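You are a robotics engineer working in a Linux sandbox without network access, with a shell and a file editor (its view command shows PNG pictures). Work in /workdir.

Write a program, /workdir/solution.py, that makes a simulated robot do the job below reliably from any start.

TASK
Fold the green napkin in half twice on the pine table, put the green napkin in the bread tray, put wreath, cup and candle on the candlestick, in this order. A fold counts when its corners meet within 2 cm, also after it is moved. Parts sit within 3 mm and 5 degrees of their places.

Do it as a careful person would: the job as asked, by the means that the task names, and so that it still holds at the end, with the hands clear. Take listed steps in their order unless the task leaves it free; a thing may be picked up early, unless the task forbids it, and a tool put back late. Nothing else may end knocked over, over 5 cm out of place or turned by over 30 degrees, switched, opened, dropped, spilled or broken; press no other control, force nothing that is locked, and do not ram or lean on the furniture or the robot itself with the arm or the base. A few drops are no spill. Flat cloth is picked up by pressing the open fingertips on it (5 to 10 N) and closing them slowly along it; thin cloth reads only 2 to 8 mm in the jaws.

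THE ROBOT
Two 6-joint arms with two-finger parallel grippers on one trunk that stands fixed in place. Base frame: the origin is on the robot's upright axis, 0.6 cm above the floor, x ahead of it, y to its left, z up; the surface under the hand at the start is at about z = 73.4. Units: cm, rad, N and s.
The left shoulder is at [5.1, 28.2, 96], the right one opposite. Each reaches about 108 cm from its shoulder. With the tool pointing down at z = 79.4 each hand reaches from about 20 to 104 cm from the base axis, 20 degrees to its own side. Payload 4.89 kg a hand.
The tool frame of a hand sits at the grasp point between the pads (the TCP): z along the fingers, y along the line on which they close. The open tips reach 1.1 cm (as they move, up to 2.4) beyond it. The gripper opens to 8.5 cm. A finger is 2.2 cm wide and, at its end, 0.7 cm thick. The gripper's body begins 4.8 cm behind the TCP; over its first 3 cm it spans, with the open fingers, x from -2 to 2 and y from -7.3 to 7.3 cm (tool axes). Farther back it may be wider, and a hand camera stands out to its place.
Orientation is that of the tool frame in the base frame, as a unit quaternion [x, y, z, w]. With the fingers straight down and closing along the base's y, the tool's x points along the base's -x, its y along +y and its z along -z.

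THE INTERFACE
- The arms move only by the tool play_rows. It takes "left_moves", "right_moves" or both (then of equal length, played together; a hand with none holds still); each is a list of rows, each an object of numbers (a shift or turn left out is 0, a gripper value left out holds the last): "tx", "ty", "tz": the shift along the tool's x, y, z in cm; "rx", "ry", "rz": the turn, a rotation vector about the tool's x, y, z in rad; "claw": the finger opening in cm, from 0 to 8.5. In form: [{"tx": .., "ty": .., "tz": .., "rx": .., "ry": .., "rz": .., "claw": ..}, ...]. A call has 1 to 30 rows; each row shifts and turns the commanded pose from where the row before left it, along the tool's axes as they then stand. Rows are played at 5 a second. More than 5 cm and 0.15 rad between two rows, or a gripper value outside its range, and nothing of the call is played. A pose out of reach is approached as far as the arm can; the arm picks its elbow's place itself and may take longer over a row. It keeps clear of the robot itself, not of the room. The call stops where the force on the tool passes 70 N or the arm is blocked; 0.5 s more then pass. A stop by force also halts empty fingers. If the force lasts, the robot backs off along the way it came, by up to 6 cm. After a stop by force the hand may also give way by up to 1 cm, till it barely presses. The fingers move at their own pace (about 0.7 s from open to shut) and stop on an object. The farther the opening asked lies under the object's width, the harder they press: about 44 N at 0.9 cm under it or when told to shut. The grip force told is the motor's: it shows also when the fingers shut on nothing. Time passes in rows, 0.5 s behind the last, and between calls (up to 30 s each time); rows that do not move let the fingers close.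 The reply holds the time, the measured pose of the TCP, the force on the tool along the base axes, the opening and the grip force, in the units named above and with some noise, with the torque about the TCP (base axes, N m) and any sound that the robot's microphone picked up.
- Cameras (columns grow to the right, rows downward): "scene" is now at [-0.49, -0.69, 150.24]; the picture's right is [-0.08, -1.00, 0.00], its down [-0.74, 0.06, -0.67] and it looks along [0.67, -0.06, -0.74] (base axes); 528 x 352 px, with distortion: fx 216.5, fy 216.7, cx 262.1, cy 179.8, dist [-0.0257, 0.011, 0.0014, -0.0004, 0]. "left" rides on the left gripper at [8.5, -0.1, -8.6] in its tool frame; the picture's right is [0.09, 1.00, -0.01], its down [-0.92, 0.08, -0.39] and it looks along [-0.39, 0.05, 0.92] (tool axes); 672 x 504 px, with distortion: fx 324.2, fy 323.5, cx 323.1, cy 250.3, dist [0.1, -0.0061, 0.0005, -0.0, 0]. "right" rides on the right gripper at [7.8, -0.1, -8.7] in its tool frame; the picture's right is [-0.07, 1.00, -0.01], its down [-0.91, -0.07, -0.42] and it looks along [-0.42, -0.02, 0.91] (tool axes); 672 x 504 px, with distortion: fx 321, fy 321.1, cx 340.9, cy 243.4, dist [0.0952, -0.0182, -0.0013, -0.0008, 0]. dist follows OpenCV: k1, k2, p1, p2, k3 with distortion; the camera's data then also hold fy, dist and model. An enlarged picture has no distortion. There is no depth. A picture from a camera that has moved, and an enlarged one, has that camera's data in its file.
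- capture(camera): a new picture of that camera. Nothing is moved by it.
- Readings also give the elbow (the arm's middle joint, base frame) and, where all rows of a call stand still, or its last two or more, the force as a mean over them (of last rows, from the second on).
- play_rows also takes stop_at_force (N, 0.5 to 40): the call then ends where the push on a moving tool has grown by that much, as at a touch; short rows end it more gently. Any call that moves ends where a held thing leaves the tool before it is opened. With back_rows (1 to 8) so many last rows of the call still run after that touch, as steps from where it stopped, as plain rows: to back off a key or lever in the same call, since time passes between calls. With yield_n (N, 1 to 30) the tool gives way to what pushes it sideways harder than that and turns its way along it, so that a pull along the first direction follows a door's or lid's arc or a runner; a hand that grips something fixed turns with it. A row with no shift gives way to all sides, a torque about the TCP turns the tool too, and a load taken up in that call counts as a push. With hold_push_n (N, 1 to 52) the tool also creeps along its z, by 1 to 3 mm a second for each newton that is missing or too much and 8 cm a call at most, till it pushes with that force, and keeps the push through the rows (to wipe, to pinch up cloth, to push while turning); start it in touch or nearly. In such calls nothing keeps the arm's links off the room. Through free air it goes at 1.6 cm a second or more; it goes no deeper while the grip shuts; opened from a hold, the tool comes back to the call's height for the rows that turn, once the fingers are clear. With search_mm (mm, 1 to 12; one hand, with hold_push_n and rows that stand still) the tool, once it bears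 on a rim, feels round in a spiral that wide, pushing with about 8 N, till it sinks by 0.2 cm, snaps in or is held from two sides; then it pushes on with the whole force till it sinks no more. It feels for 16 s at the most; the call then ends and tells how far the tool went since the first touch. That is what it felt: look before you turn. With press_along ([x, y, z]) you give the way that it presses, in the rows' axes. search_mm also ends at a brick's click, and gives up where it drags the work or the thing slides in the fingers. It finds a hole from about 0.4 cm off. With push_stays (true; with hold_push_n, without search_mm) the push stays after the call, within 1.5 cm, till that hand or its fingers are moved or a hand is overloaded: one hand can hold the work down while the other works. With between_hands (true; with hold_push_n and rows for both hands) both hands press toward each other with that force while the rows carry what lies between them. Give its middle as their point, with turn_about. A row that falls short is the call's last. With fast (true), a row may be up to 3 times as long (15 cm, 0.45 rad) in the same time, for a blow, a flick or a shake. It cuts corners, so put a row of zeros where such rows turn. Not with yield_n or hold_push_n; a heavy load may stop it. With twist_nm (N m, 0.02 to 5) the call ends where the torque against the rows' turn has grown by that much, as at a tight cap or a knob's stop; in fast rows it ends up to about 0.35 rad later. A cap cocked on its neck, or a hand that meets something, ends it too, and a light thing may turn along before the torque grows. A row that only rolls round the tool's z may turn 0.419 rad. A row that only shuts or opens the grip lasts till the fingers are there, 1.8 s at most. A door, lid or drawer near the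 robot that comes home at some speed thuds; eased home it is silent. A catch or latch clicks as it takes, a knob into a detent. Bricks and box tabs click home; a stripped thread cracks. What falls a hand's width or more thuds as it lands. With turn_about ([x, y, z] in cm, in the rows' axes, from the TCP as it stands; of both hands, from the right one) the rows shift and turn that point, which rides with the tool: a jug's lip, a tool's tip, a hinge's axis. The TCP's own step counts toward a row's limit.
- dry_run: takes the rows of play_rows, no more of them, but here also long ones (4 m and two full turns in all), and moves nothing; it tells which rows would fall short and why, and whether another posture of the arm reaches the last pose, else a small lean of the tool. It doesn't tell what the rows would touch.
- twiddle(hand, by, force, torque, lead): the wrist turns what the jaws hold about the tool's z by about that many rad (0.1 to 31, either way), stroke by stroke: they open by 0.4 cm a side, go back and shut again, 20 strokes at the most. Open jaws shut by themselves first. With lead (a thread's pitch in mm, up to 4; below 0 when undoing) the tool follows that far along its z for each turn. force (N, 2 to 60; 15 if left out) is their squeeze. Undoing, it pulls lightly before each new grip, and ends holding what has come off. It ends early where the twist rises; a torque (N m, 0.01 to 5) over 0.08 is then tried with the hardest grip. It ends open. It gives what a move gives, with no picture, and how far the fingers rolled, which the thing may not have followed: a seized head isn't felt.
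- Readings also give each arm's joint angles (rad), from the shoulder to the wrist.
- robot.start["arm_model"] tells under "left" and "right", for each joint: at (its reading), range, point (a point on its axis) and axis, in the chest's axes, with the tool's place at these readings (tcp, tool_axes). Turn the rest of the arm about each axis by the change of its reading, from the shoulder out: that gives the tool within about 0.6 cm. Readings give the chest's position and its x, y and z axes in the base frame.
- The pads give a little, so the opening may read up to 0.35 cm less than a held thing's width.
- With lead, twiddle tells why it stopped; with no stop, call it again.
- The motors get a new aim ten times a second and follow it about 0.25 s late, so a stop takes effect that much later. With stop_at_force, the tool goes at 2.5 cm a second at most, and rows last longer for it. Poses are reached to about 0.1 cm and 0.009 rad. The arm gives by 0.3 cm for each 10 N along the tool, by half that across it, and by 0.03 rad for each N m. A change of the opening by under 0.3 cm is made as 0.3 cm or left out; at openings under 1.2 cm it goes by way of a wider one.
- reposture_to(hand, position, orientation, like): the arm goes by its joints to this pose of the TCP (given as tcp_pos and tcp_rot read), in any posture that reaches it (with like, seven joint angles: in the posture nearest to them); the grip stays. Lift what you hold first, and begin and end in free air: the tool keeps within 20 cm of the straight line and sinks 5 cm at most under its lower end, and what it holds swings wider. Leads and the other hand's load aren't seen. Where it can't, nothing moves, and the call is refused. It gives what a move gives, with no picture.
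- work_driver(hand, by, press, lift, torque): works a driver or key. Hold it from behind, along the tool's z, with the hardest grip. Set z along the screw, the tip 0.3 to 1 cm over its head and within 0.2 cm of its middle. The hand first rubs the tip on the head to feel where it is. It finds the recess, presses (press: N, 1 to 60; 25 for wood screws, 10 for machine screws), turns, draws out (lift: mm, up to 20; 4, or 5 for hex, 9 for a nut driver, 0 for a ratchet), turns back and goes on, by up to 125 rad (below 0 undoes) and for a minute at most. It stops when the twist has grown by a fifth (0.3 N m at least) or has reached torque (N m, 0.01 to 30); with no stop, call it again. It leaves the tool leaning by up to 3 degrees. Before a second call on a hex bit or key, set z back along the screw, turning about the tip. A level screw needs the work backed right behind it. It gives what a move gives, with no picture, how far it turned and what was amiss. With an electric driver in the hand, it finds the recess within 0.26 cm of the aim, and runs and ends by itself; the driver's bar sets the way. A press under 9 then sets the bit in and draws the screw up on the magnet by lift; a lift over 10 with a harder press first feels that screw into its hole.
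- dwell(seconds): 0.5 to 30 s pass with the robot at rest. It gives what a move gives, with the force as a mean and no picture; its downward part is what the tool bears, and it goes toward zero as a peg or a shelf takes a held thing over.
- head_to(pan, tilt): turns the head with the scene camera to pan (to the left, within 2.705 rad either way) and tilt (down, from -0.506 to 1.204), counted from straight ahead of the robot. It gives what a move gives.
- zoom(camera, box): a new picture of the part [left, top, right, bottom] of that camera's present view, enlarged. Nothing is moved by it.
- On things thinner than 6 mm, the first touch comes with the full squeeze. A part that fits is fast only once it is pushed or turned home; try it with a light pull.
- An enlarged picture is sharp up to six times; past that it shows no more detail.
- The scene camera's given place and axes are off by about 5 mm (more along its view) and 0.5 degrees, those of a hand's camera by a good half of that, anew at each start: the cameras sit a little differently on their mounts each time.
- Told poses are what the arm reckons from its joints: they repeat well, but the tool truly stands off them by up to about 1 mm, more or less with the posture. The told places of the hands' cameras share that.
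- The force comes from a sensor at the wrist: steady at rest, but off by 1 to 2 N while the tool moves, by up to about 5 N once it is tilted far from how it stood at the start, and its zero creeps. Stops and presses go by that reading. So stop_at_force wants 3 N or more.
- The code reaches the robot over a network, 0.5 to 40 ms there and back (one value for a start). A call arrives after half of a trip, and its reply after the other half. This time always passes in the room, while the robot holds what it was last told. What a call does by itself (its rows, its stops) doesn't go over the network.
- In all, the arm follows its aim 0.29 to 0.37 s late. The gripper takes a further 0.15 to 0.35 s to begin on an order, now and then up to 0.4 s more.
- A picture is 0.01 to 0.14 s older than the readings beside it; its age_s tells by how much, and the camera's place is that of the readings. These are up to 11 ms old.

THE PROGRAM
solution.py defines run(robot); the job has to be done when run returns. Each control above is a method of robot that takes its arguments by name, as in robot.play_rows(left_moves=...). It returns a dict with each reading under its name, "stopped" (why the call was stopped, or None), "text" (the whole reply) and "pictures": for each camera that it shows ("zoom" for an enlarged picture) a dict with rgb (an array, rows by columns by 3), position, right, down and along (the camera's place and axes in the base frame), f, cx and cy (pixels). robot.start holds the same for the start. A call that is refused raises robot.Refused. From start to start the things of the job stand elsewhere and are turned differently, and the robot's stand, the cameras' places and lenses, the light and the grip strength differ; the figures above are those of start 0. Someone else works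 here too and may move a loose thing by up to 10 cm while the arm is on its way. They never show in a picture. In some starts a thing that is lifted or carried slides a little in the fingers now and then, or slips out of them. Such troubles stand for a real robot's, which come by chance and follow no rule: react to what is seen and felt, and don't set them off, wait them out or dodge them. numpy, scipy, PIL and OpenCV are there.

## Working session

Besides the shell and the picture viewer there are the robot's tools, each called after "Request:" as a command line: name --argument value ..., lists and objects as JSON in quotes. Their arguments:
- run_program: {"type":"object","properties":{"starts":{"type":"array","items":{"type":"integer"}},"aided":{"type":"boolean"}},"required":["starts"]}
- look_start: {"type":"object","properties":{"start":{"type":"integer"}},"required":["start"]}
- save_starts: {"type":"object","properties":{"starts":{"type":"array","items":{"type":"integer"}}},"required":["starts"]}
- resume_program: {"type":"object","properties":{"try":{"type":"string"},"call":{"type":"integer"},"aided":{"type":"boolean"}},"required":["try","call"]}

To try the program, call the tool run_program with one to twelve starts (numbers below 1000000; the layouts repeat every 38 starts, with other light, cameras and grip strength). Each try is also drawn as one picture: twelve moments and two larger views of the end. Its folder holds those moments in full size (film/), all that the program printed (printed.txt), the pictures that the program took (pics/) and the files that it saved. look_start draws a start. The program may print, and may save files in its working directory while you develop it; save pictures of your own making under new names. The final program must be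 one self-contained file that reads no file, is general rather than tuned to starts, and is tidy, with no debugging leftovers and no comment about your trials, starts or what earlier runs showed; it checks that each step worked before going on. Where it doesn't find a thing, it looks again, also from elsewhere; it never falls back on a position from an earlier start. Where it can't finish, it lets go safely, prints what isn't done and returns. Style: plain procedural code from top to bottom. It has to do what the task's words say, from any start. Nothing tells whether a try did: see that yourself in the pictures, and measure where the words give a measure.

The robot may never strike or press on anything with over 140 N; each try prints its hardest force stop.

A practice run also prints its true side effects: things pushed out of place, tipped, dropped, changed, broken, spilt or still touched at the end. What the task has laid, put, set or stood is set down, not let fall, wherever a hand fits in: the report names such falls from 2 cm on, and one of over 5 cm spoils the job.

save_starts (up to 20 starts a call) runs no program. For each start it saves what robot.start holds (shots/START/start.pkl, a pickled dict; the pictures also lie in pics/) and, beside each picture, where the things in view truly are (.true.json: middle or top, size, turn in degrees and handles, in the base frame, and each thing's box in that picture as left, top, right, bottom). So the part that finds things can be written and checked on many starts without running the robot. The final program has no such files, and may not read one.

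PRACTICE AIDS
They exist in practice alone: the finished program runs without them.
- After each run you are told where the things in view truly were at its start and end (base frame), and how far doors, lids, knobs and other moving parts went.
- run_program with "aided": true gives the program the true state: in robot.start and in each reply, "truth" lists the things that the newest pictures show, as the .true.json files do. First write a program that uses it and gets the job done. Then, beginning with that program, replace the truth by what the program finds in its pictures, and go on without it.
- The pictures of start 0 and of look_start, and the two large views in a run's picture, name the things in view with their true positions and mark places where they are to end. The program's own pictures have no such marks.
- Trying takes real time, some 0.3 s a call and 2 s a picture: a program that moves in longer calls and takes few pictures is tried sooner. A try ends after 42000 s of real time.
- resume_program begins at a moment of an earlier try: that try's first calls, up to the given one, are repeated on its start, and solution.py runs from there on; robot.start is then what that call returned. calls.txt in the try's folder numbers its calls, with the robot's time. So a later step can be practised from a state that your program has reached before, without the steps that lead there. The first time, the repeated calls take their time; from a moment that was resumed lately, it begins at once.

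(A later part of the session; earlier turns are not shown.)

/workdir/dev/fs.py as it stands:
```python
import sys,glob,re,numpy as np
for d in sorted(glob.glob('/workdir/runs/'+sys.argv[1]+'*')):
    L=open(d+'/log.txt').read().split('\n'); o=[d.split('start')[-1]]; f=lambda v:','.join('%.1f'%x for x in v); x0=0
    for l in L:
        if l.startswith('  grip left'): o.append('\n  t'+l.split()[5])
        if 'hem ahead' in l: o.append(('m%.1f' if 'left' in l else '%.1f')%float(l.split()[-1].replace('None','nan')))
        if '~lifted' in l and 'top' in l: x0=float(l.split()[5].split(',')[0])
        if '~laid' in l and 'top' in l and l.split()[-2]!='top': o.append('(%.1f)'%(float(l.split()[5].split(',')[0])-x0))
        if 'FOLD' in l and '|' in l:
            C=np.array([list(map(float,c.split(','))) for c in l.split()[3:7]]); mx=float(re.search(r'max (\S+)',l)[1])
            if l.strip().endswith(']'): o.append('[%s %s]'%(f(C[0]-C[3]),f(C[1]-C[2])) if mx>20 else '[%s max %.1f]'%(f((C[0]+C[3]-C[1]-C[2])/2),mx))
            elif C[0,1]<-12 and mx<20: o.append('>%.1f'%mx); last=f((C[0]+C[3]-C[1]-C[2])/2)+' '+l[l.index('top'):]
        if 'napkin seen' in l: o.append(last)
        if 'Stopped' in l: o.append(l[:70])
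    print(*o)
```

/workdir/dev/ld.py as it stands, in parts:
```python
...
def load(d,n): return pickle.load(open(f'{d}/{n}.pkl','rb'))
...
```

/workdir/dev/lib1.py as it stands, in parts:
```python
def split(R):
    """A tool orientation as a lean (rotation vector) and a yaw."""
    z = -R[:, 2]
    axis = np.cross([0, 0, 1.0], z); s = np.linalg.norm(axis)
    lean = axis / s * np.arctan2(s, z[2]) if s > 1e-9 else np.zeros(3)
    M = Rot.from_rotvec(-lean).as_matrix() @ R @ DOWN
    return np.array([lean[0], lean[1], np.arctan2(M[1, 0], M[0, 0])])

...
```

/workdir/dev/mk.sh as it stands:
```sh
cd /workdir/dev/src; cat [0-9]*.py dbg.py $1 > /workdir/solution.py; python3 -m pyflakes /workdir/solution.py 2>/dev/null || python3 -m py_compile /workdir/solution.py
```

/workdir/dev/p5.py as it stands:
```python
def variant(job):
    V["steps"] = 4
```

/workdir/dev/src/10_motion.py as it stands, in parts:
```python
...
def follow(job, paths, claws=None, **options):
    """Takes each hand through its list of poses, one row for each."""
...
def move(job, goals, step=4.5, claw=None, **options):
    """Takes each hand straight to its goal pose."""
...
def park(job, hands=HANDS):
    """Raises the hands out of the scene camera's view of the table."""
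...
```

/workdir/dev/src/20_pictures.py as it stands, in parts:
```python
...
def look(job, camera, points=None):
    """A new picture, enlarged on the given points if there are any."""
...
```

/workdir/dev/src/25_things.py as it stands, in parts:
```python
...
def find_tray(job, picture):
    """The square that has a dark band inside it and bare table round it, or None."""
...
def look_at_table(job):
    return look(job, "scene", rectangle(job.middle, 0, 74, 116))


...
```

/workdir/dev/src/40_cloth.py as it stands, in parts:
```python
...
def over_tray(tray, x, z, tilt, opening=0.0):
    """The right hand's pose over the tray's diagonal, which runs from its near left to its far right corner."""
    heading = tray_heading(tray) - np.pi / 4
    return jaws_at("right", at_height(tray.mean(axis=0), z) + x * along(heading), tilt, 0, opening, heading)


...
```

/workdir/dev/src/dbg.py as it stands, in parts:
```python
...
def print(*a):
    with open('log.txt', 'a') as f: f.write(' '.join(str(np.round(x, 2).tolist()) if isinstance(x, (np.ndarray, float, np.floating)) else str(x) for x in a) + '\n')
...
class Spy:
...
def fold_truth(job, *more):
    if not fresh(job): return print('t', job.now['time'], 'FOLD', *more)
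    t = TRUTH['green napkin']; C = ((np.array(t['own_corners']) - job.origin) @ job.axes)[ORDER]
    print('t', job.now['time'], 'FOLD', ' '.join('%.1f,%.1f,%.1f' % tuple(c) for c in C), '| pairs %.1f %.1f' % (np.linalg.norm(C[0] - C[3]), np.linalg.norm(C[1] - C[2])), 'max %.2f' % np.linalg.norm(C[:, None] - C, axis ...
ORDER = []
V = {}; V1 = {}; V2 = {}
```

Request:
run_program --starts '[1903,1905,1908,1914,1918,1919,1923]' --aided true

```text
start 1903: the program crashed; ended at 0 s after 0 calls; force stops 0; side effects: none; picture: runs/047_start1903/film.png
truly, at the start (base frame, cm): green napkin middle [63.4, -2.4, 73.5], its own corners [[45.8, 19.7, 73.5], [41.2, -20.0, 73.5], [81.0, -24.6, 73.5], [85.5, 15.2, 73.5]], 100% lying open; pine table top [67.5, -54.2, 73.5], turned 173.0 degrees; bread tray top [57.4, -39.8, 74.1], turned -91.0 degrees; brass candlestick middle [83.8, 23.2, 78.4], turned 4.0 degrees; leaf wreath middle [59.1, 29.4, 74.3], turned -88.0 degrees; drip cup middle [71.7, 23.6, 74.3], turned -130.0 degrees; red candle middle [49.2, 32.6, 74.9], turned 88.0 degrees; candle rest middle [49.2, 32.9, 74.0], turned -92.0 degrees; bread tray middle [57.4, -39.8, 74.8], turned -91.0 degrees
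truly, at the end (base frame, cm): green napkin middle [63.4, -2.4, 73.5], its own corners [[45.8, 19.7, 73.5], [41.2, -20.0, 73.5], [81.0, -24.6, 73.5], [85.5, 15.2, 73.5]], 100% lying open; pine table top [67.5, -54.2, 73.5], turned 173.0 degrees; bread tray top [57.4, -39.8, 74.1], turned -91.0 degrees; brass candlestick middle [83.8, 23.2, 78.4], turned 4.0 degrees; leaf wreath middle [59.1, 29.4, 74.3], turned -88.0 degrees; drip cup middle [71.7, 23.6, 74.3], turned -130.0 degrees; red candle middle [49.2, 32.6, 74.9], turned 88.0 degrees; candle rest middle [49.2, 32.9, 74.0], turned -92.0 degrees; bread tray middle [57.4, -39.8, 74.8], turned -91.0 degrees
Traceback (most recent call last):
  File "solution.py", line 1374, in run
    job.robot = Spy(robot); variant(job)  #DBG
                            ^^^^^^^
NameError: name 'variant' is not defined

start 1905: the program crashed; ended at 0 s after 0 calls; force stops 0; side effects: none; picture: runs/047_start1905/film.png
truly, at the start (base frame, cm): green napkin middle [53.4, 5.3, 74.1], its own corners [[33.2, 25.1, 74.1], [33.5, -14.9, 74.1], [73.5, -14.6, 74.1], [73.2, 25.4, 74.1]], 100% lying open; pine table top [69.6, -44.9, 74.0], turned -177.0 degrees; bread tray top [63.2, -34.2, 74.7], turned -88.0 degrees; brass candlestick middle [73.4, 36.5, 78.9], turned 168.0 degrees; leaf wreath middle [48.5, 41.3, 74.8], turned 44.0 degrees; drip cup middle [62.8, 29.7, 74.8], turned -91.0 degrees; red candle middle [39.3, 36.7, 75.3], turned -172.0 degrees; candle rest middle [38.7, 35.7, 74.6], turned -53.0 degrees
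truly, at the end (base frame, cm): green napkin middle [53.4, 5.3, 74.1], its own corners [[33.2, 25.1, 74.1], [33.5, -14.9, 74.1], [73.5, -14.6, 74.1], [73.2, 25.4, 74.1]], 100% lying open; pine table top [69.6, -44.9, 74.0], turned -177.0 degrees; bread tray top [63.2, -34.2, 74.7], turned -88.0 degrees; brass candlestick middle [73.4, 36.5, 78.9], turned 168.0 degrees; leaf wreath middle [48.5, 41.3, 74.8], turned 44.0 degrees; drip cup middle [62.8, 29.7, 74.8], turned -91.0 degrees; red candle middle [39.3, 36.7, 75.3], turned -172.0 degrees; candle rest middle [38.7, 35.7, 74.6], turned -53.0 degrees
Traceback (most recent call last):
  File "solution.py", line 1374, in run
    job.robot = Spy(robot); variant(job)  #DBG
                            ^^^^^^^
NameError: name 'variant' is not defined

start 1908: the program crashed; ended at 0 s after 0 calls; force stops 0; side effects: none; picture: runs/047_start1908/film.png
truly, at the start (base frame, cm): green napkin middle [60.2, -3.7, 73.1], its own corners [[40.8, 16.9, 73.1], [39.6, -23.1, 73.1], [79.6, -24.3, 73.1], [80.8, 15.7, 73.1]], 100% lying open; pine table top [63.8, -54.5, 73.1], turned 178.0 degrees; bread tray top [46.1, -41.5, 73.6], turned -92.0 degrees; brass candlestick middle [71.4, 28.1, 77.9], turned 180.0 degrees; leaf wreath middle [52.5, 34.1, 73.8], turned 159.0 degrees; drip cup middle [50.6, 20.5, 73.8], turned -99.0 degrees; red candle middle [36.8, 28.1, 74.5], turned 99.0 degrees; candle rest middle [36.7, 28.5, 73.6], turned -81.0 degrees; bread tray middle [46.1, -41.5, 74.2], turned -92.0 degrees
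truly, at the end (base frame, cm): green napkin middle [60.2, -3.7, 73.1], its own corners [[40.8, 16.9, 73.1], [39.6, -23.1, 73.1], [79.6, -24.3, 73.1], [80.8, 15.7, 73.1]], 100% lying open; pine table top [63.8, -54.5, 73.1], turned 178.0 degrees; bread tray top [46.1, -41.5, 73.6], turned -92.0 degrees; brass candlestick middle [71.4, 28.1, 77.9], turned 180.0 degrees; leaf wreath middle [52.5, 34.1, 73.8], turned 159.0 degrees; drip cup middle [50.6, 20.5, 73.8], turned -99.0 degrees; red candle middle [36.8, 28.1, 74.5], turned 99.0 degrees; candle rest middle [36.7, 28.5, 73.6], turned -81.0 degrees; bread tray middle [46.1, -41.5, 74.2], turned -92.0 degrees
Traceback (most recent call last):
  File "solution.py", line 1374, in run
    job.robot = Spy(robot); variant(job)  #DBG
                            ^^^^^^^
NameError: name 'variant' is not defined

start 1914: the program crashed; ended at 0 s after 0 calls; force stops 0; side effects: none; picture: runs/047_start1914/film.png
truly, at the start (base frame, cm): green napkin middle [64.3, 5.0, 73.3], its own corners [[43.7, 24.3, 73.3], [45.0, -15.6, 73.3], [84.9, -14.4, 73.3], [83.6, 25.6, 73.3]], 100% lying open; pine table top [74.3, -44.5, 73.3], turned 179.0 degrees; bread tray top [69.8, -31.5, 73.8], turned -99.0 degrees; brass candlestick middle [89.1, 32.9, 77.9], turned -72.0 degrees; leaf wreath middle [59.5, 36.1, 74.0], turned -85.0 degrees; drip cup middle [74.2, 30.2, 74.0], turned -152.0 degrees; red candle middle [47.0, 39.5, 74.6], turned 87.0 degrees; bread tray middle [69.8, -31.5, 74.4], turned -99.0 degrees; candle rest middle [47.0, 39.8, 73.8], turned -93.0 degrees
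truly, at the end (base frame, cm): green napkin middle [64.3, 5.0, 73.3], its own corners [[43.7, 24.3, 73.3], [45.0, -15.6, 73.3], [84.9, -14.4, 73.3], [83.6, 25.6, 73.3]], 100% lying open; pine table top [74.3, -44.5, 73.3], turned 179.0 degrees; bread tray top [69.8, -31.5, 73.8], turned -99.0 degrees; brass candlestick middle [89.1, 32.9, 77.9], turned -72.0 degrees; leaf wreath middle [59.5, 36.1, 74.0], turned -85.0 degrees; drip cup middle [74.2, 30.2, 74.0], turned -152.0 degrees; red candle middle [47.0, 39.5, 74.6], turned 87.0 degrees; bread tray middle [69.8, -31.5, 74.4], turned -99.0 degrees; candle rest middle [47.0, 39.8, 73.8], turned -93.0 degrees
Traceback (most recent call last):
  File "solution.py", line 1374, in run
    job.robot = Spy(robot); variant(job)  #DBG
                            ^^^^^^^
NameError: name 'variant' is not defined

start 1918: the program crashed; ended at 0 s after 0 calls; force stops 0; side effects: none; picture: runs/047_start1918/film.png
truly, at the start (base frame, cm): green napkin middle [64.2, -1.8, 74.1], its own corners [[45.1, 19.1, 74.1], [43.3, -20.9, 74.1], [83.3, -22.7, 74.1], [85.1, 17.3, 74.1]], 100% lying open; pine table top [69.8, -51.3, 74.0], turned 177.0 degrees; bread tray top [56.4, -36.5, 74.6], turned -95.0 degrees; brass candlestick middle [78.8, 26.4, 78.8], turned 177.0 degrees; leaf wreath middle [56.5, 38.5, 74.8], turned 56.0 degrees; drip cup middle [59.3, 25.5, 74.8], turned -88.0 degrees; red candle middle [47.2, 31.6, 75.3], turned 170.0 degrees; candle rest middle [47.8, 32.3, 74.6], turned -43.0 degrees; bread tray middle [56.4, -36.5, 75.3], turned -95.0 degrees
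truly, at the end (base frame, cm): green napkin middle [64.2, -1.8, 74.1], its own corners [[45.1, 19.1, 74.1], [43.3, -20.9, 74.1], [83.3, -22.7, 74.1], [85.1, 17.3, 74.1]], 100% lying open; pine table top [69.8, -51.3, 74.0], turned 177.0 degrees; bread tray top [56.4, -36.5, 74.6], turned -95.0 degrees; brass candlestick middle [78.8, 26.4, 78.8], turned 177.0 degrees; leaf wreath middle [56.5, 38.5, 74.8], turned 56.0 degrees; drip cup middle [59.3, 25.5, 74.8], turned -88.0 degrees; red candle middle [47.2, 31.6, 75.3], turned 170.0 degrees; candle rest middle [47.8, 32.3, 74.6], turned -43.0 degrees; bread tray middle [56.4, -36.5, 75.3], turned -95.0 degrees
Traceback (most recent call last):
  File "solution.py", line 1374, in run
    job.robot = Spy(robot); variant(job)  #DBG
                            ^^^^^^^
NameError: name 'variant' is not defined

start 1919: the program crashed; ended at 0 s after 0 calls; force stops 0; side effects: none; picture: runs/047_start1919/film.png
truly, at the start (base frame, cm): green napkin middle [71.9, -10.3, 73.3], its own corners [[50.6, 8.3, 73.3], [53.4, -31.6, 73.3], [93.3, -28.8, 73.3], [90.5, 11.1, 73.3]], 100% lying open; pine table top [83.1, -60.3, 73.2], turned -180.0 degrees; bread tray top [64.4, -49.2, 73.9], turned -88.0 degrees; brass candlestick middle [93.3, 25.7, 78.1], turned -135.0 degrees; leaf wreath middle [72.6, 25.9, 74.0], turned -111.0 degrees; drip cup middle [73.5, 15.5, 74.0], turned -85.0 degrees; red candle middle [54.1, 23.0, 74.6], turned 70.0 degrees; candle rest middle [54.8, 24.2, 73.8], turned -60.0 degrees
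truly, at the end (base frame, cm): green napkin middle [71.9, -10.3, 73.3], its own corners [[50.6, 8.3, 73.3], [53.4, -31.6, 73.3], [93.3, -28.8, 73.3], [90.5, 11.1, 73.3]], 100% lying open; pine table top [83.1, -60.3, 73.2], turned -180.0 degrees; bread tray top [64.4, -49.2, 73.9], turned -88.0 degrees; brass candlestick middle [93.3, 25.7, 78.1], turned -135.0 degrees; leaf wreath middle [72.6, 25.9, 74.0], turned -111.0 degrees; drip cup middle [73.5, 15.5, 74.0], turned -85.0 degrees; red candle middle [54.1, 23.0, 74.6], turned 70.0 degrees; candle rest middle [54.8, 24.2, 73.8], turned -60.0 degrees
Traceback (most recent call last):
  File "solution.py", line 1374, in run
    job.robot = Spy(robot); variant(job)  #DBG
                            ^^^^^^^
NameError: name 'variant' is not defined

start 1923: the program crashed; ended at 0 s after 0 calls; force stops 0; side effects: none; picture: runs/047_start1923/film.png
truly, at the start (base frame, cm): green napkin middle [69.9, -6.3, 73.8], its own corners [[51.0, 14.7, 73.8], [48.9, -25.2, 73.8], [88.9, -27.3, 73.8], [91.0, 12.6, 73.8]], 100% lying open; pine table top [77.2, -57.7, 73.8], turned 177.0 degrees; bread tray top [65.9, -44.0, 74.4], turned -87.0 degrees; brass candlestick middle [97.0, 19.3, 78.7], turned 85.0 degrees; leaf wreath middle [77.5, 27.7, 74.6], turned -101.0 degrees; drip cup middle [80.8, 17.1, 74.6], turned 71.0 degrees; red candle middle [64.6, 23.0, 75.2], turned -160.0 degrees; candle rest middle [64.4, 23.3, 74.3], turned -69.0 degrees; bread tray middle [65.9, -44.0, 75.1], turned -87.0 degrees
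truly, at the end (base frame, cm): green napkin middle [69.9, -6.3, 73.8], its own corners [[51.0, 14.7, 73.8], [48.9, -25.2, 73.8], [88.9, -27.3, 73.8], [91.0, 12.6, 73.8]], 100% lying open; pine table top [77.2, -57.7, 73.8], turned 177.0 degrees; bread tray top [65.9, -44.0, 74.4], turned -87.0 degrees; brass candlestick middle [97.0, 19.3, 78.7], turned 85.0 degrees; leaf wreath middle [77.5, 27.7, 74.6], turned -101.0 degrees; drip cup middle [80.8, 17.1, 74.6], turned 71.0 degrees; red candle middle [64.6, 23.0, 75.2], turned -160.0 degrees; candle rest middle [64.4, 23.3, 74.3], turned -69.0 degrees; bread tray middle [65.9, -44.0, 75.1], turned -87.0 degrees
Traceback (most recent call last):
  File "solution.py", line 1374, in run
    job.robot = Spy(robot); variant(job)  #DBG
                            ^^^^^^^
NameError: name 'variant' is not defined
```

```bash
cd /workdir/dev && printf 'def variant(job):\n    V["steps"] = 4\n' > p5.py && sh mk.sh ../p5.py; python3 lint.py | grep undefined; rm -rf ../runs/047_*; cat ld.py; ls
```

```text
undefined run Spy
import pickle,glob,re,time,os,sys
src=''.join(open(f).read() for f in sorted(glob.glob('/workdir/dev/src/[0-9]*.py')))
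exec(src)
def load(d,n): return pickle.load(open(f'{d}/{n}.pkl','rb'))
def newjob(origin=(0,0,74),axes=np.eye(3)):
    return SimpleNamespace(origin=np.array(origin,float),axes=axes,mount_error={c:np.zeros(6) for c in ('scene',)+HANDS},middle=np.array([65.,0,0]))
sys.path.insert(0,'/workdir/dev')
import tr
def shot(s):
    T=tr.truth(s); st=tr.start(s); tb=T['pine table_top']; F=turn_z(np.radians(tb['yaw']+180)); O=np.array(tb['top'])-35*F[:,0]; O-=F[:,1]*(O@F[:,1])
    job=newjob(O,F); job.middle=np.array([30.,0,0]); pics={}
    for c,p in st['pictures'].items(): pics[c]={**p,'camera':c,'mount':np.column_stack([p['right'],p['down'],p['along']])}
    return job,pics,T
def jobof(D):
    job=newjob(D['origin'],D['axes']); job.mount_error=D['mount_error']; job.middle=np.array([30.,0,0]); job.now=D['now']; return job
def tpos(job,T,n): return (np.array(T[n]['centre'])-job.origin)@job.axes if n in T else None
np.set_printoptions(precision=2,suppress=True,linewidth=200)
def sheet(ims,per,name='v.png'):
    ims=[np.nan_to_num(i).clip(0,255).astype(np.uint8) for i in ims]
    while len(ims)%per: ims.append(ims[0]*0)
    cv2.imwrite('/workdir/dev/'+name,np.vstack([np.hstack(ims[i:i+per]) for i in range(0,len(ims),per)])[:,:,::-1])
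def state(f):
    D=pickle.load(open(f,'rb')); pic=D.pop('pic'); T=D.pop('truth'); return SimpleNamespace(**D),pic,T
def files(pat): return sorted(glob.glob('/workdir/runs/'+pat))
all.txt
c1.py
e1.py
e10.py
e11.py
e12.py
e13.py
e14.py
e15.py
e16.py
e17.py
e18.py
e19.py
e2.py
e20.py
e21.py
e22.py
e23.py
e24.py
e25.py
e26.py
e27.py
e28.py
e29.py
e3.py
e30.py
e31.py
e32.py
e33.py
e4.py
e5.py
e6.py
e7.py
e8.py
e9.py
ed.py
final.sh
final_045.py
fs.py
fs2.py
geo.py
ld.py
lib0.py
lib1.py
lint.py
logs.sh
m0.png
m12.png
m24.png
m3.py
m36.png
mk.sh
mont.py
mont2.py
p1.py
p2.py
p3.py
p4.py
p5.py
ps.py
ps2.py
src
src_bak_044
t14.py
t15.py
t16.py
t17.py
t18.py
t19.py
t20.py
t21.py
t22.py
t23.py
t24.py
t25.py
t26.py
t_c.py
t_cal.py
t_col.py
t_col2.py
t_det.py
t_e.py
t_k.py
t_w.py
t_x.py
tr.py
v.png
```

Request:
run_program --starts '[1903,1905,1908,1914,1918,1919,1923]' --aided true

```text
start 1903: the program ran to its end; ended at 195 s after 212 calls; force stops 0; side effects: none; picture: runs/048_start1903/film.png
truly, at the start (base frame, cm): green napkin middle [63.4, -2.4, 73.5], its own corners [[45.8, 19.7, 73.5], [41.2, -20.0, 73.5], [81.0, -24.6, 73.5], [85.5, 15.2, 73.5]], 100% lying open; pine table top [67.5, -54.2, 73.5], turned 173.0 degrees; bread tray top [57.4, -39.8, 74.1], turned -91.0 degrees; brass candlestick middle [83.8, 23.2, 78.4], turned 4.0 degrees; leaf wreath middle [59.1, 29.4, 74.3], turned -88.0 degrees; drip cup middle [71.7, 23.6, 74.3], turned -130.0 degrees; red candle middle [49.2, 32.6, 74.9], turned 88.0 degrees; candle rest middle [49.2, 32.9, 74.0], turned -92.0 degrees; bread tray middle [57.4, -39.8, 74.8], turned -91.0 degrees
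truly, at the end (base frame, cm): green napkin middle [56.8, -39.5, 74.6], its own corners [[49.3, -30.3, 75.9], [48.9, -30.2, 75.7], [48.6, -30.4, 75.5], [48.7, -30.7, 75.9]], 25% lying open; pine table top [67.5, -54.2, 73.5], turned 173.0 degrees; bread tray top [57.4, -39.8, 74.1], turned -91.0 degrees; brass candlestick middle [83.8, 23.2, 78.4], turned 4.0 degrees; leaf wreath middle [59.1, 29.4, 74.3], turned -88.0 degrees; drip cup middle [71.7, 23.6, 74.3], turned -130.0 degrees; red candle middle [49.2, 32.6, 74.9], turned 88.0 degrees

start 1905: the program ran to its end; ended at 185 s after 197 calls; force stops 0; side effects: none; picture: runs/048_start1905/film.png
truly, at the start (base frame, cm): green napkin middle [53.4, 5.3, 74.1], its own corners [[33.2, 25.1, 74.1], [33.5, -14.9, 74.1], [73.5, -14.6, 74.1], [73.2, 25.4, 74.1]], 100% lying open; pine table top [69.6, -44.9, 74.0], turned -177.0 degrees; bread tray top [63.2, -34.2, 74.7], turned -88.0 degrees; brass candlestick middle [73.4, 36.5, 78.9], turned 168.0 degrees; leaf wreath middle [48.5, 41.3, 74.8], turned 44.0 degrees; drip cup middle [62.8, 29.7, 74.8], turned -91.0 degrees; red candle middle [39.3, 36.7, 75.3], turned -172.0 degrees; candle rest middle [38.7, 35.7, 74.6], turned -53.0 degrees
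truly, at the end (base frame, cm): green napkin middle [62.6, -34.2, 75.2], its own corners [[53.8, -26.1, 75.7], [53.9, -26.3, 75.1], [53.2, -26.3, 74.7], [54.0, -26.7, 76.1]], 24% lying open; pine table top [69.6, -44.9, 74.0], turned -177.0 degrees; bread tray top [63.2, -34.2, 74.7], turned -88.0 degrees; brass candlestick middle [73.4, 36.5, 78.9], turned 168.0 degrees; leaf wreath middle [48.5, 41.3, 74.8], turned 44.0 degrees; drip cup middle [62.8, 29.7, 74.8], turned -91.0 degrees; red candle middle [39.3, 36.7, 75.3], turned -172.0 degrees

start 1908: the program ran to its end; ended at 200 s after 211 calls; force stops 0; side effects: none; picture: runs/048_start1908/film.png
truly, at the start (base frame, cm): green napkin middle [60.2, -3.7, 73.1], its own corners [[40.8, 16.9, 73.1], [39.6, -23.1, 73.1], [79.6, -24.3, 73.1], [80.8, 15.7, 73.1]], 100% lying open; pine table top [63.8, -54.5, 73.1], turned 178.0 degrees; bread tray top [46.1, -41.5, 73.6], turned -92.0 degrees; brass candlestick middle [71.4, 28.1, 77.9], turned 180.0 degrees; leaf wreath middle [52.5, 34.1, 73.8], turned 159.0 degrees; drip cup middle [50.6, 20.5, 73.8], turned -99.0 degrees; red candle middle [36.8, 28.1, 74.5], turned 99.0 degrees; candle rest middle [36.7, 28.5, 73.6], turned -81.0 degrees; bread tray middle [46.1, -41.5, 74.2], turned -92.0 degrees
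truly, at the end (base frame, cm): green napkin middle [45.0, -41.3, 74.3], its own corners [[38.2, -32.0, 74.4], [37.0, -32.9, 74.6], [36.7, -32.6, 74.6], [36.8, -32.9, 74.6]], 24% lying open; pine table top [63.8, -54.5, 73.1], turned 178.0 degrees; bread tray top [46.1, -41.5, 73.6], turned -92.0 degrees; brass candlestick middle [71.4, 28.1, 77.9], turned 180.0 degrees; leaf wreath middle [52.5, 34.1, 73.8], turned 159.0 degrees; drip cup middle [50.6, 20.5, 73.8], turned -99.0 degrees; red candle middle [36.8, 28.1, 74.5], turned 99.0 degrees

start 1914: the program ran to its end; ended at 425 s after 282 calls; force stops 0; side effects: none; picture: runs/048_start1914/film.png
truly, at the start (base frame, cm): green napkin middle [64.3, 5.0, 73.3], its own corners [[43.7, 24.3, 73.3], [45.0, -15.6, 73.3], [84.9, -14.4, 73.3], [83.6, 25.6, 73.3]], 100% lying open; pine table top [74.3, -44.5, 73.3], turned 179.0 degrees; bread tray top [69.8, -31.5, 73.8], turned -99.0 degrees; brass candlestick middle [89.1, 32.9, 77.9], turned -72.0 degrees; leaf wreath middle [59.5, 36.1, 74.0], turned -85.0 degrees; drip cup middle [74.2, 30.2, 74.0], turned -152.0 degrees; red candle middle [47.0, 39.5, 74.6], turned 87.0 degrees; bread tray middle [69.8, -31.5, 74.4], turned -99.0 degrees; candle rest middle [47.0, 39.8, 73.8], turned -93.0 degrees
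truly, at the end (base frame, cm): green napkin middle [69.0, -34.3, 74.3], its own corners [[62.2, -24.9, 75.4], [63.2, -24.4, 75.3], [62.4, -23.9, 74.0], [62.0, -25.0, 75.4]], 25% lying open; pine table top [74.3, -44.5, 73.3], turned 179.0 degrees; bread tray top [69.6, -34.9, 73.8], turned -99.0 degrees; brass candlestick middle [89.1, 32.9, 77.9], turned -72.0 degrees; leaf wreath middle [59.5, 36.1, 74.0], turned -85.0 degrees; drip cup middle [74.2, 30.2, 74.0], turned -152.0 degrees; red candle middle [47.0, 39.5, 74.6], turned 87.0 degrees

start 1918: the program ran to its end; ended at 187 s after 193 calls; force stops 0; side effects: none; picture: runs/048_start1918/film.png
truly, at the start (base frame, cm): green napkin middle [64.2, -1.8, 74.1], its own corners [[45.1, 19.1, 74.1], [43.3, -20.9, 74.1], [83.3, -22.7, 74.1], [85.1, 17.3, 74.1]], 100% lying open; pine table top [69.8, -51.3, 74.0], turned 177.0 degrees; bread tray top [56.4, -36.5, 74.6], turned -95.0 degrees; brass candlestick middle [78.8, 26.4, 78.8], turned 177.0 degrees; leaf wreath middle [56.5, 38.5, 74.8], turned 56.0 degrees; drip cup middle [59.3, 25.5, 74.8], turned -88.0 degrees; red candle middle [47.2, 31.6, 75.3], turned 170.0 degrees; candle rest middle [47.8, 32.3, 74.6], turned -43.0 degrees; bread tray middle [56.4, -36.5, 75.3], turned -95.0 degrees
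truly, at the end (base frame, cm): green napkin middle [55.4, -36.0, 75.3], its own corners [[48.7, -27.0, 76.2], [48.3, -26.4, 75.3], [48.2, -26.1, 74.7], [48.1, -26.7, 76.7]], 24% lying open; pine table top [69.8, -51.3, 74.0], turned 177.0 degrees; bread tray top [56.4, -36.5, 74.6], turned -95.0 degrees; brass candlestick middle [78.8, 26.4, 78.8], turned 177.0 degrees; leaf wreath middle [56.5, 38.5, 74.8], turned 56.0 degrees; drip cup middle [59.3, 25.5, 74.8], turned -88.0 degrees; red candle middle [47.2, 31.6, 75.3], turned 170.0 degrees

start 1919: the program ran to its end; ended at 203 s after 242 calls; force stops 0; side effects: none; picture: runs/048_start1919/film.png
truly, at the start (base frame, cm): green napkin middle [71.9, -10.3, 73.3], its own corners [[50.6, 8.3, 73.3], [53.4, -31.6, 73.3], [93.3, -28.8, 73.3], [90.5, 11.1, 73.3]], 100% lying open; pine table top [83.1, -60.3, 73.2], turned -180.0 degrees; bread tray top [64.4, -49.2, 73.9], turned -88.0 degrees; brass candlestick middle [93.3, 25.7, 78.1], turned -135.0 degrees; leaf wreath middle [72.6, 25.9, 74.0], turned -111.0 degrees; drip cup middle [73.5, 15.5, 74.0], turned -85.0 degrees; red candle middle [54.1, 23.0, 74.6], turned 70.0 degrees; candle rest middle [54.8, 24.2, 73.8], turned -60.0 degrees
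truly, at the end (base frame, cm): green napkin middle [63.1, -48.2, 74.6], its own corners [[55.6, -39.2, 75.6], [54.9, -39.7, 75.3], [54.8, -39.4, 75.4], [54.7, -39.6, 76.0]], 24% lying open; pine table top [83.1, -60.3, 73.2], turned -180.0 degrees; bread tray top [64.4, -49.2, 73.9], turned -88.0 degrees; brass candlestick middle [93.3, 25.7, 78.1], turned -135.0 degrees; leaf wreath middle [72.6, 25.9, 74.0], turned -111.0 degrees; drip cup middle [73.5, 15.5, 74.0], turned -85.0 degrees; red candle middle [54.1, 23.0, 74.6], turned 70.0 degrees

start 1923: the program ran to its end; ended at 192 s after 226 calls; force stops 0; side effects: none; picture: runs/048_start1923/film.png
truly, at the start (base frame, cm): green napkin middle [69.9, -6.3, 73.8], its own corners [[51.0, 14.7, 73.8], [48.9, -25.2, 73.8], [88.9, -27.3, 73.8], [91.0, 12.6, 73.8]], 100% lying open; pine table top [77.2, -57.7, 73.8], turned 177.0 degrees; bread tray top [65.9, -44.0, 74.4], turned -87.0 degrees; brass candlestick middle [97.0, 19.3, 78.7], turned 85.0 degrees; leaf wreath middle [77.5, 27.7, 74.6], turned -101.0 degrees; drip cup middle [80.8, 17.1, 74.6], turned 71.0 degrees; red candle middle [64.6, 23.0, 75.2], turned -160.0 degrees; candle rest middle [64.4, 23.3, 74.3], turned -69.0 degrees; bread tray middle [65.9, -44.0, 75.1], turned -87.0 degrees
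truly, at the end (base frame, cm): green napkin middle [65.1, -43.9, 75.0], its own corners [[56.7, -36.0, 75.9], [56.4, -35.6, 75.9], [56.2, -35.5, 75.9], [56.3, -36.3, 76.5]], 25% lying open; pine table top [77.2, -57.7, 73.8], turned 177.0 degrees; bread tray top [65.9, -44.0, 74.4], turned -87.0 degrees; brass candlestick middle [97.0, 19.3, 78.7], turned 85.0 degrees; leaf wreath middle [77.5, 27.7, 74.6], turned -101.0 degrees; drip cup middle [80.8, 17.1, 74.6], turned 71.0 degrees; red candle middle [64.6, 23.0, 75.2], turned -160.0 degrees
```

```bash
cd /workdir/dev && cp final_045.py ../solution.py; python3 fs.py 048; for s in 1905 1908 1914 1918; do echo == $s; grep "FOLD\|at edge\|closed\|~laid" ../runs/048_start$s/log.txt | tail -7 | cut -c1-150; done; ls ../runs/048_start1918 | tail -22 | tr '\n' ' '; cat m3.py
```

```text
1903 
  t-0.3 m0.4 0.4 (0.6) m0.3 0.4 (1.0) m0.4 0.4 (1.4) m0.4 0.4 (1.8) [-0.4,-0.4,0.1 0.0,0.1,0.1] 
  t-0.6 m-0.1 -0.3 (0.3) [0.1,-0.5,0.1 max 0.8] >0.8 >0.8 0.2,-0.2,0.3 top 5.3
1905 
  t-0.7 m-0.3 -0.2 (0.3) [-0.2,-0.4,0.0 -0.6,0.6,0.0] 
  t-0.7 m-0.5 -0.2 (-0.1) [0.0,-0.4,0.1 max 0.9] >1.7 >1.7 0.3,-0.2,1.0 top 5.0
1908 
  t-0.7 m0.3 0.4 (0.7) m0.5 0.3 (1.0) m0.5 0.2 (1.4) m0.7 0.3 (1.8) [-1.4,-0.1,0.5 0.2,1.2,0.0] 
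  t-0.7 m-0.4 -0.3 (0.0) [0.8,-0.8,0.0 max 1.6] >1.7 >1.7 0.6,0.3,-0.1 top 3.7
1914 
  t-0.7 m0.3 0.8 (1.1) m0.3 0.6 (1.6) m0.3 0.7 (2.0) m-1.5 0.7 (2.5) [0.1,-0.8,0.5 -1.2,0.3,0.0] 
  t-0.7 m-0.1 0.2 (-0.1) [-0.5,0.1,0.5 max 1.5] >1.9 >1.8 -0.7,-0.8,0.8 top 3.0
1918 
  t-0.7 m-0.5 0.1 (0.3) [-0.6,-0.6,0.0 -0.4,0.6,0.1] 
  t-0.7 m-0.3 0.1 (-0.2) [-0.3,-0.4,0.3 max 1.1] >2.1 >2.1 0.1,-0.6,1.5 top 4.2
1919 
  t-0.3 m0.4 0.3 (0.5) m0.4 0.3 (0.9) m0.3 0.4 (1.2) m0.3 0.4 (1.6) [-0.4,-0.6,0.0 -0.2,0.7,0.2] 
  t-0.3 m-0.1 0.7 (0.0) m-0.2 0.6 (0.1) [0.6,-0.6,0.8 max 1.4] >1.1 >1.1 0.3,0.1,0.4 top 4.0
1923 
  t-0.4 m0.5 -0.3 (0.0) [-0.4,-0.4,0.2 -0.3,0.5,0.2] 
  t-0.4 m-0.1 1.4 (-0.1) m-0.3 1.6 (0.3) m-0.1 1.5 (1.0) m-0.1 1.5 (1.7) [-0.5,-0.7,0.8 max 1.7] >1.0 >1.0 0.2,-0.6,0.3 top 4.8
== 1905
t 119.9 FOLD 28.5,11.6,0.1 27.9,11.6,0.1 28.4,12.1,0.1 27.8,11.3,0.2 | pairs 0.7 0.7 max 0.95 top 2.6
t 129.6 FOLD 28.5,11.6,0.1 28.0,11.6,0.1 28.4,12.1,0.1 27.9,11.3,0.2 | pairs 0.6 0.6 max 0.90 top 2.6 [0.17, -0.21, -0.13, -0.14]
t 150.4 at edge -2.6,2.3 -2.2,1.9 -2.9,1.9 -2.0,2.0 top 2.6 1
t 159.7 closed -1.6,2.2 -1.3,1.8 -1.6,1.8 -1.3,1.9 top 3.3 0.21
t 178.3 ~laid 21.2,-29.6 21.3,-30.0 21.0,-29.8 21.2,-30.0 top 5.1
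t 180.9 FOLD 20.3,-28.7,1.7 20.4,-28.9,1.1 19.7,-28.8,0.7 20.5,-29.3,2.1 | pairs 0.7 0.8 max 1.66 top 5.0
t 184.2 FOLD 20.3,-28.7,1.7 20.4,-28.9,1.1 19.7,-28.8,0.7 20.5,-29.3,2.1 | pairs 0.7 0.8 max 1.66 top 5.0
== 1908
t 133.1 FOLD 29.2,4.0,0.0 27.9,5.4,0.0 28.5,5.5,0.0 28.8,5.0,0.0 | pairs 1.1 0.6 max 1.84 top 2.7
t 143.2 FOLD 29.1,4.2,0.0 27.9,5.4,0.0 28.5,5.6,0.0 28.8,5.1,0.0 | pairs 0.9 0.6 max 1.63 top 2.7 [0.22, -0.42, -0.0, -0.17]
t 164.7 at edge -2.1,-3.3 -2.2,-5.0 -2.8,-4.7 -2.6,-4.4 top 2.7 1
t 174.6 closed -1.4,-3.3 -1.4,-5.1 -1.6,-4.7 -1.8,-4.6 top 3.3 0.24
t 192.9 ~laid 9.7,-31.7 8.6,-32.9 8.7,-32.5 8.6,-32.3 top 4.1
t 195.8 FOLD 8.7,-31.0,1.3 7.5,-31.9,1.5 7.2,-31.6,1.5 7.3,-31.9,1.5 | pairs 1.7 0.4 max 1.68 top 3.7
t 199.3 FOLD 8.7,-31.0,1.3 7.5,-31.9,1.5 7.2,-31.6,1.5 7.3,-31.9,1.5 | pairs 1.7 0.4 max 1.68 top 3.7
== 1914
t 358.2 FOLD 27.7,16.6,1.4 28.3,15.8,0.1 28.3,17.3,0.1 27.7,16.6,1.4 | pairs 0.0 1.5 max 1.64 top 2.4
t 368.4 FOLD 27.9,16.6,0.6 28.4,15.8,0.1 28.4,17.3,0.1 27.8,16.7,0.6 | pairs 0.1 1.5 max 1.50 top 1.7 [0.02, -0.35, 0.93, -0.73]
t 389.2 at edge -2.3,6.3 -2.0,7.2 -3.1,6.2 -2.3,6.1 top 1.7 1
t 399.1 closed -1.5,6.4 -1.3,7.3 -1.7,6.4 -1.6,6.2 top 3.4 0.2
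t 417.9 ~laid 23.6,-24.7 24.5,-24.2 23.5,-24.4 23.3,-24.8 top 4.0
t 420.6 FOLD 22.7,-23.9,2.3 23.7,-23.3,2.1 22.9,-22.8,0.8 22.5,-23.9,2.3 | pairs 0.2 1.6 max 1.90 top 3.0
t 423.8 FOLD 22.7,-23.8,2.2 23.7,-23.3,2.1 22.9,-22.8,0.8 22.5,-23.9,2.2 | pairs 0.2 1.6 max 1.82 top 3.0
== 1918
t 121.0 FOLD 27.5,11.7,0.6 27.7,12.0,0.1 28.3,12.6,0.1 27.8,12.2,0.7 | pairs 0.5 0.8 max 1.24 top 3.0
t 132.2 FOLD 27.6,11.7,0.3 27.7,12.0,0.1 28.3,12.6,0.1 27.8,12.2,0.5 | pairs 0.5 0.8 max 1.08 top 3.0 [0.18, -0.93, 0.04, -0.32]
t 153.2 at edge -2.2,2.3 -2.6,2.2 -3.2,2.4 -2.7,2.2 top 3.0 1
t 162.5 closed -1.5,2.4 -1.6,2.3 -1.8,2.2 -1.8,2.3 top 3.6 0.24
t 180.3 ~laid 13.3,-24.6 13.3,-24.5 13.0,-24.5 13.0,-24.5 top 4.2
t 182.8 FOLD 12.5,-23.9,2.2 12.1,-23.3,1.3 12.0,-23.0,0.7 11.9,-23.6,2.7 | pairs 0.8 0.7 max 2.09 top 4.2
t 186.8 FOLD 12.5,-23.9,2.2 12.1,-23.3,1.3 12.0,-23.0,0.7 11.9,-23.6,2.7 | pairs 0.8 0.7 max 2.09 top 4.2
060_put_in_tray_scene.pkl 061_track_outline_scene.pkl 062_track_outline_left.pkl 063_track_outline_right.pkl 064_track_outline_scene.pkl 065_track_outline_left.pkl 066_track_outline_right.pkl 067_track_outline_scene.pkl 068_track_outline_left.pkl 069_track_outline_right.pkl 070_lay_in_tray_scene.pkl 071_tray_has_moved_scene.pkl 072_put_in_tray_scene.pkl 073_napkin_in_tray_scene.pkl 074_put_in_tray_scene.pkl calls.txt film film.png log.txt pics printed.txt solution.py import sys,pickle,cv2,numpy as np,glob,os
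W=int(sys.argv[1]); H=W*3//4; ims=[]
for f in [f for n in sys.argv[2:] for f in sorted(glob.glob('/workdir/runs/'+n+'.pkl'))]:
    im=pickle.load(open(f,'rb'))['pic']['rgb']; k=min(W/im.shape[1],H/im.shape[0]); im=cv2.resize(im,None,fx=k,fy=k,interpolation=cv2.INTER_AREA); o=np.zeros((H,W,3),np.uint8); o[:im.shape[0],:im.shape[1]]=im[:H,:W]
    cv2.putText(o,f[14:-4].replace('_start','/'),(5,15),0,0.45,(255,255,0),1); ims.append(o)
per=min(len(ims),max(1,2000//W))
while len(ims)%per: ims.append(ims[0]*0)
cv2.imwrite('/workdir/dev/v.png',np.vstack([np.hstack(ims[i:i+per]) for i in range(0,len(ims),per)])[:,:,::-1])
```

```bash
cd /workdir/dev && cat > mkres.py <<'E'
"""mkres.py 'run/pattern' body.py : debug build that resumes with the job state of that look"""
import sys,glob,pickle,base64,subprocess
f=sorted(glob.glob('/workdir/runs/'+sys.argv[1]+'.pkl'))[0]
D=pickle.load(open(f,'rb')); [D.pop(k) for k in ('pic','truth')]; t=D.pop('now')['time']
body=open(sys.argv[2]).read()
open('pr.py','w').write(f'''
import base64
def variant(job): pass
def run(robot):
    job = SimpleNamespace(**pickle.loads(base64.b64decode({base64.b64encode(pickle.dumps(D))!r})))
    job.robot = Spy(robot); job.now = robot.start; ORDER.extend(range(4))
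    trial(job)
{body}
{sys.argv[3] if len(sys.argv)>3 else ''}
''')
subprocess.run('sh mk.sh ../pr.py',shell=True)
L=[l.strip() for l in open(f.rsplit('/',1)[0]+'/calls.txt') if l[0].isdigit()]
print(t,[l for l in L if abs(float(l.split()[1])-t)<0.5])
E
cat > b1.py <<'E'
def trial(job):
    tray = find_tray(job, look_at_table(job))
    for point in [(15, 30, 0.1), (15, 26, 0.1)] + V['path']:
        move(job, {"right": over_tray(tray, *point)}, step=1.5)
    fold_truth(job, job.now['right_wrist_force'])
    x, z, tilt = V['path'][-1]
    way = [(x, z, tilt, 0.7)] + [(x - back, z + up, tilt, 1.5) for back, up in V['stroke']]
    follow(job, {"right": [over_tray(tray, *point) for point in way]}, 1.5)
    fold_truth(job)
    look(job, "right")
    park(job)
    look(job, "scene", tray); fold_truth(job)
E
python3 mkres.py '048_start1918/*lay_in_tray*' b1.py "V.update(path=[(-7.5,4.5,1.1)], stroke=[(0,0),(0,0),(0.5,0),(1.2,0),(2,0.2),(3,0.6),(4,1.5),(5,4)])"
```

```text
171.3 ['175 171.3 s play_rows', '176 171.4 s capture', '177 171.4 s zoom']
```

```bash
cd /workdir/dev && python3 mkres.py '048_start1918/*lay_in_tray*' b1.py "V.update(path=[(-5,6,0.9),(-9,4.5,1.1)], stroke=[(0,0),(0,0),(0.5,0),(1.2,0),(2,0.2),(3,0.6),(4,1.5),(5,4)])"
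```

```text
171.3 ['175 171.3 s play_rows', '176 171.4 s capture', '177 171.4 s zoom']
```

Request:
resume_program --try "048_start1918" --call 175 --aided true

```text
start 1918: the program ran to its end; ended at 187 s after 14 calls; force stops 0; side effects: none; picture: runs/049_start1918/film.png
truly, at the start (base frame, cm): green napkin middle [64.2, -1.8, 74.1], its own corners [[45.1, 19.1, 74.1], [43.3, -20.9, 74.1], [83.3, -22.7, 74.1], [85.1, 17.3, 74.1]], 100% lying open; pine table top [69.8, -51.3, 74.0], turned 177.0 degrees; bread tray top [56.4, -36.5, 74.6], turned -95.0 degrees; brass candlestick middle [78.8, 26.4, 78.8], turned 177.0 degrees; leaf wreath middle [56.5, 38.5, 74.8], turned 56.0 degrees; drip cup middle [59.3, 25.5, 74.8], turned -88.0 degrees; red candle middle [47.2, 31.6, 75.3], turned 170.0 degrees; candle rest middle [47.8, 32.3, 74.6], turned -43.0 degrees; bread tray middle [56.4, -36.5, 75.3], turned -95.0 degrees
truly, at the end (base frame, cm): green napkin middle [55.8, -36.3, 75.3], its own corners [[49.1, -26.9, 75.6], [49.0, -26.4, 75.2], [48.7, -26.2, 75.1], [48.4, -26.8, 75.7]], 25% lying open; pine table top [69.8, -51.3, 74.0], turned 177.0 degrees; bread tray top [56.4, -36.5, 74.6], turned -95.0 degrees; brass candlestick middle [78.8, 26.4, 78.8], turned 177.0 degrees; leaf wreath middle [56.5, 38.5, 74.8], turned 56.0 degrees; drip cup middle [59.3, 25.5, 74.8], turned -88.0 degrees; red candle middle [47.2, 31.6, 75.3], turned 170.0 degrees
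```

```bash
cd /workdir/dev && cat ../runs/049_start1918/log.txt; python3 m3.py 500 '048_start1918/074*' '049_start1918/*trial*' '048_start1918/071*'; ls ../runs/049_start1918/film; python3 mkres.py '048_start1905/*lay_in_tray*' b1.py "V.update(path=[(-5,6,0.9),(-9,4.5,1.1)], stroke=[(0,0),(0,0),(0.5,0),(1.2,0),(2,0.2),(3,0.6),(4,1.5),(5,4)])"
```

```text
t 180.3 FOLD 13.3,-24.7,5.8 13.2,-24.6,5.9 13.0,-24.6,6.0 12.9,-24.5,6.2 | pairs 0.6 0.2 max 0.64 top 6.2 [-1.5, 0.9, -1.2]
t 182.8 FOLD 12.9,-23.8,1.6 12.8,-23.3,1.2 12.5,-23.1,1.1 12.2,-23.7,1.7 | pairs 0.7 0.4 max 0.95 top 4.5
t 186.9 FOLD 12.9,-23.8,1.6 12.8,-23.3,1.2 12.5,-23.1,1.1 12.2,-23.7,1.7 | pairs 0.7 0.4 max 0.95 top 4.5
00_0s.png
01_18s.png
02_36s.png
03_53s.png
04_64s.png
05_84s.png
06_100s.png
07_121s.png
08_138s.png
09_171s.png
10_180s.png
11_187s.png
169.2 ['179 169.2 s play_rows', '180 169.2 s capture', '181 169.3 s zoom']
```

View /workdir/dev/v.png

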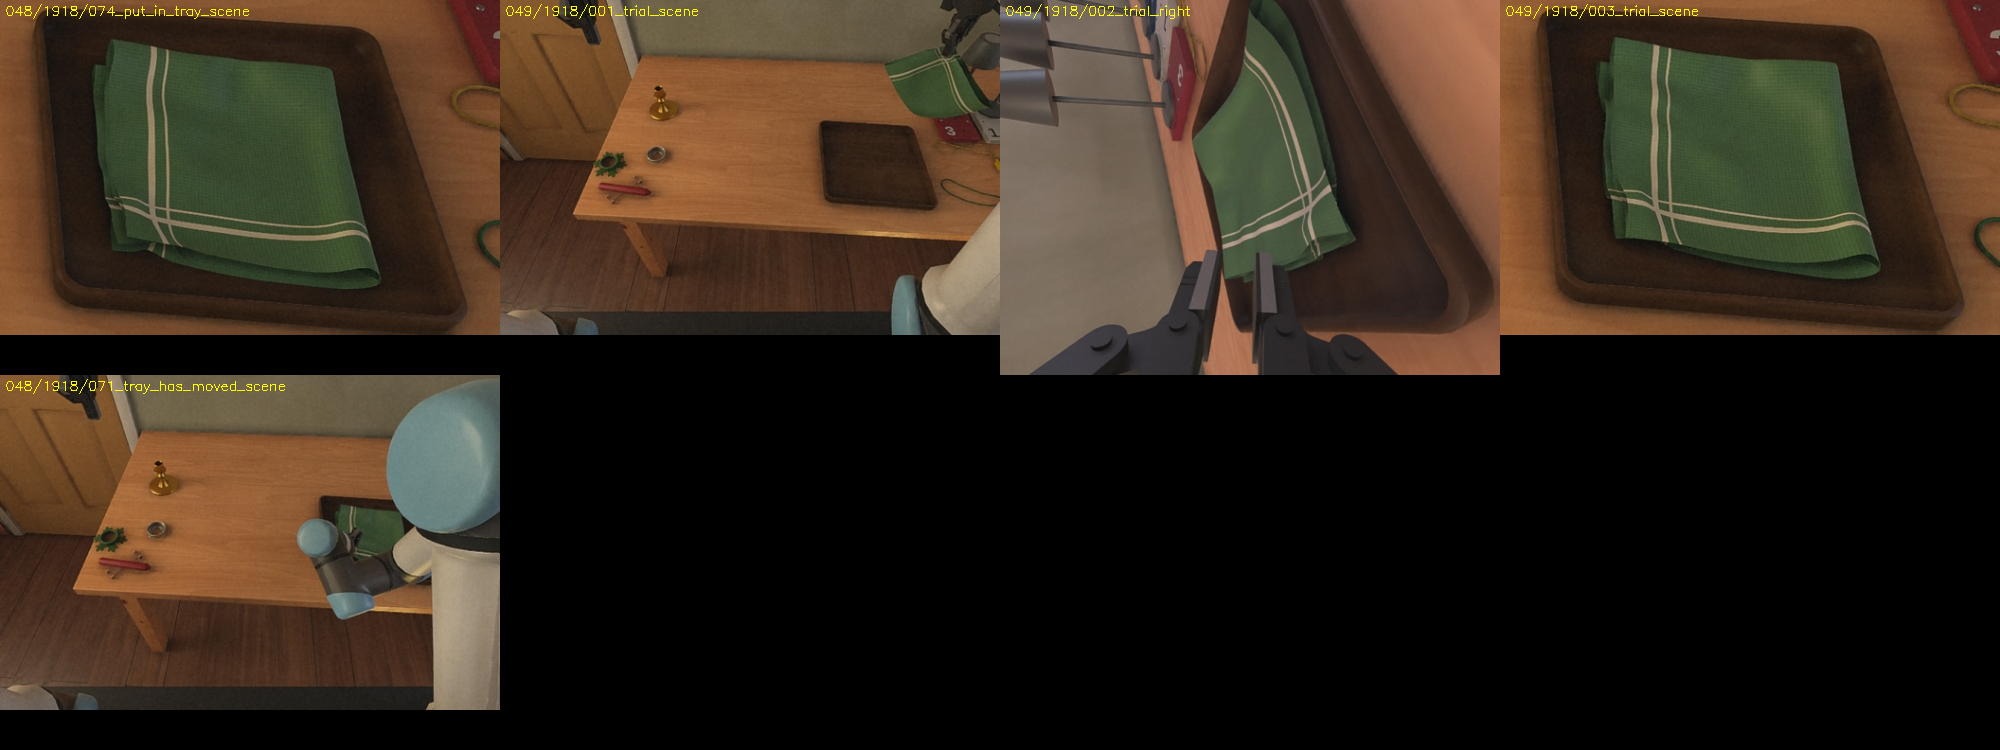

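Request:
resume_program --try "048_start1905" --call 179 --aided true

```text
start 1905: the program ran to its end; ended at 185 s after 14 calls; force stops 0; side effects: none; picture: runs/050_start1905/film.png
truly, at the start (base frame, cm): green napkin middle [53.4, 5.3, 74.1], its own corners [[33.2, 25.1, 74.1], [33.5, -14.9, 74.1], [73.5, -14.6, 74.1], [73.2, 25.4, 74.1]], 100% lying open; pine table top [69.6, -44.9, 74.0], turned -177.0 degrees; bread tray top [63.2, -34.2, 74.7], turned -88.0 degrees; brass candlestick middle [73.4, 36.5, 78.9], turned 168.0 degrees; leaf wreath middle [48.5, 41.3, 74.8], turned 44.0 degrees; drip cup middle [62.8, 29.7, 74.8], turned -91.0 degrees; red candle middle [39.3, 36.7, 75.3], turned -172.0 degrees; candle rest middle [38.7, 35.7, 74.6], turned -53.0 degrees
truly, at the end (base frame, cm): green napkin middle [63.2, -34.4, 75.2], its own corners [[54.2, -26.2, 75.6], [54.4, -26.2, 74.8], [53.7, -26.3, 74.8], [54.3, -26.8, 76.0]], 25% lying open; pine table top [69.6, -44.9, 74.0], turned -177.0 degrees; bread tray top [63.2, -34.2, 74.7], turned -88.0 degrees; brass candlestick middle [73.4, 36.5, 78.9], turned 168.0 degrees; leaf wreath middle [48.5, 41.3, 74.8], turned 44.0 degrees; drip cup middle [62.8, 29.7, 74.8], turned -91.0 degrees; red candle middle [39.3, 36.7, 75.3], turned -172.0 degrees
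```

```bash
cd /workdir/dev && cat ../runs/050_*/log.txt; python3 mkres.py '048_start1918/*lay_in_tray*' b1.py "V.update(path=[(-5,6,0.9),(-9.4,3.2,1.0)], stroke=[(0,0),(0,0),(0.5,0),(1.2,0),(2,0.2),(3,0.6),(4,1.5),(5,4)])"
```

```text
t 178.2 FOLD 21.2,-29.5,6.0 21.5,-30.1,5.7 21.1,-29.8,5.9 21.3,-30.0,5.8 | pairs 0.5 0.5 max 0.73 top 6.0 [-0.8, 2.1, 0.4]
t 180.7 FOLD 20.7,-28.8,1.6 20.9,-28.8,0.8 20.2,-28.8,0.8 20.8,-29.4,2.0 | pairs 0.7 0.7 max 1.43 top 5.4
t 184.9 FOLD 20.7,-28.8,1.6 20.9,-28.8,0.8 20.2,-28.8,0.8 20.8,-29.4,2.0 | pairs 0.7 0.7 max 1.43 top 5.4
171.3 ['175 171.3 s play_rows', '176 171.4 s capture', '177 171.4 s zoom']
```

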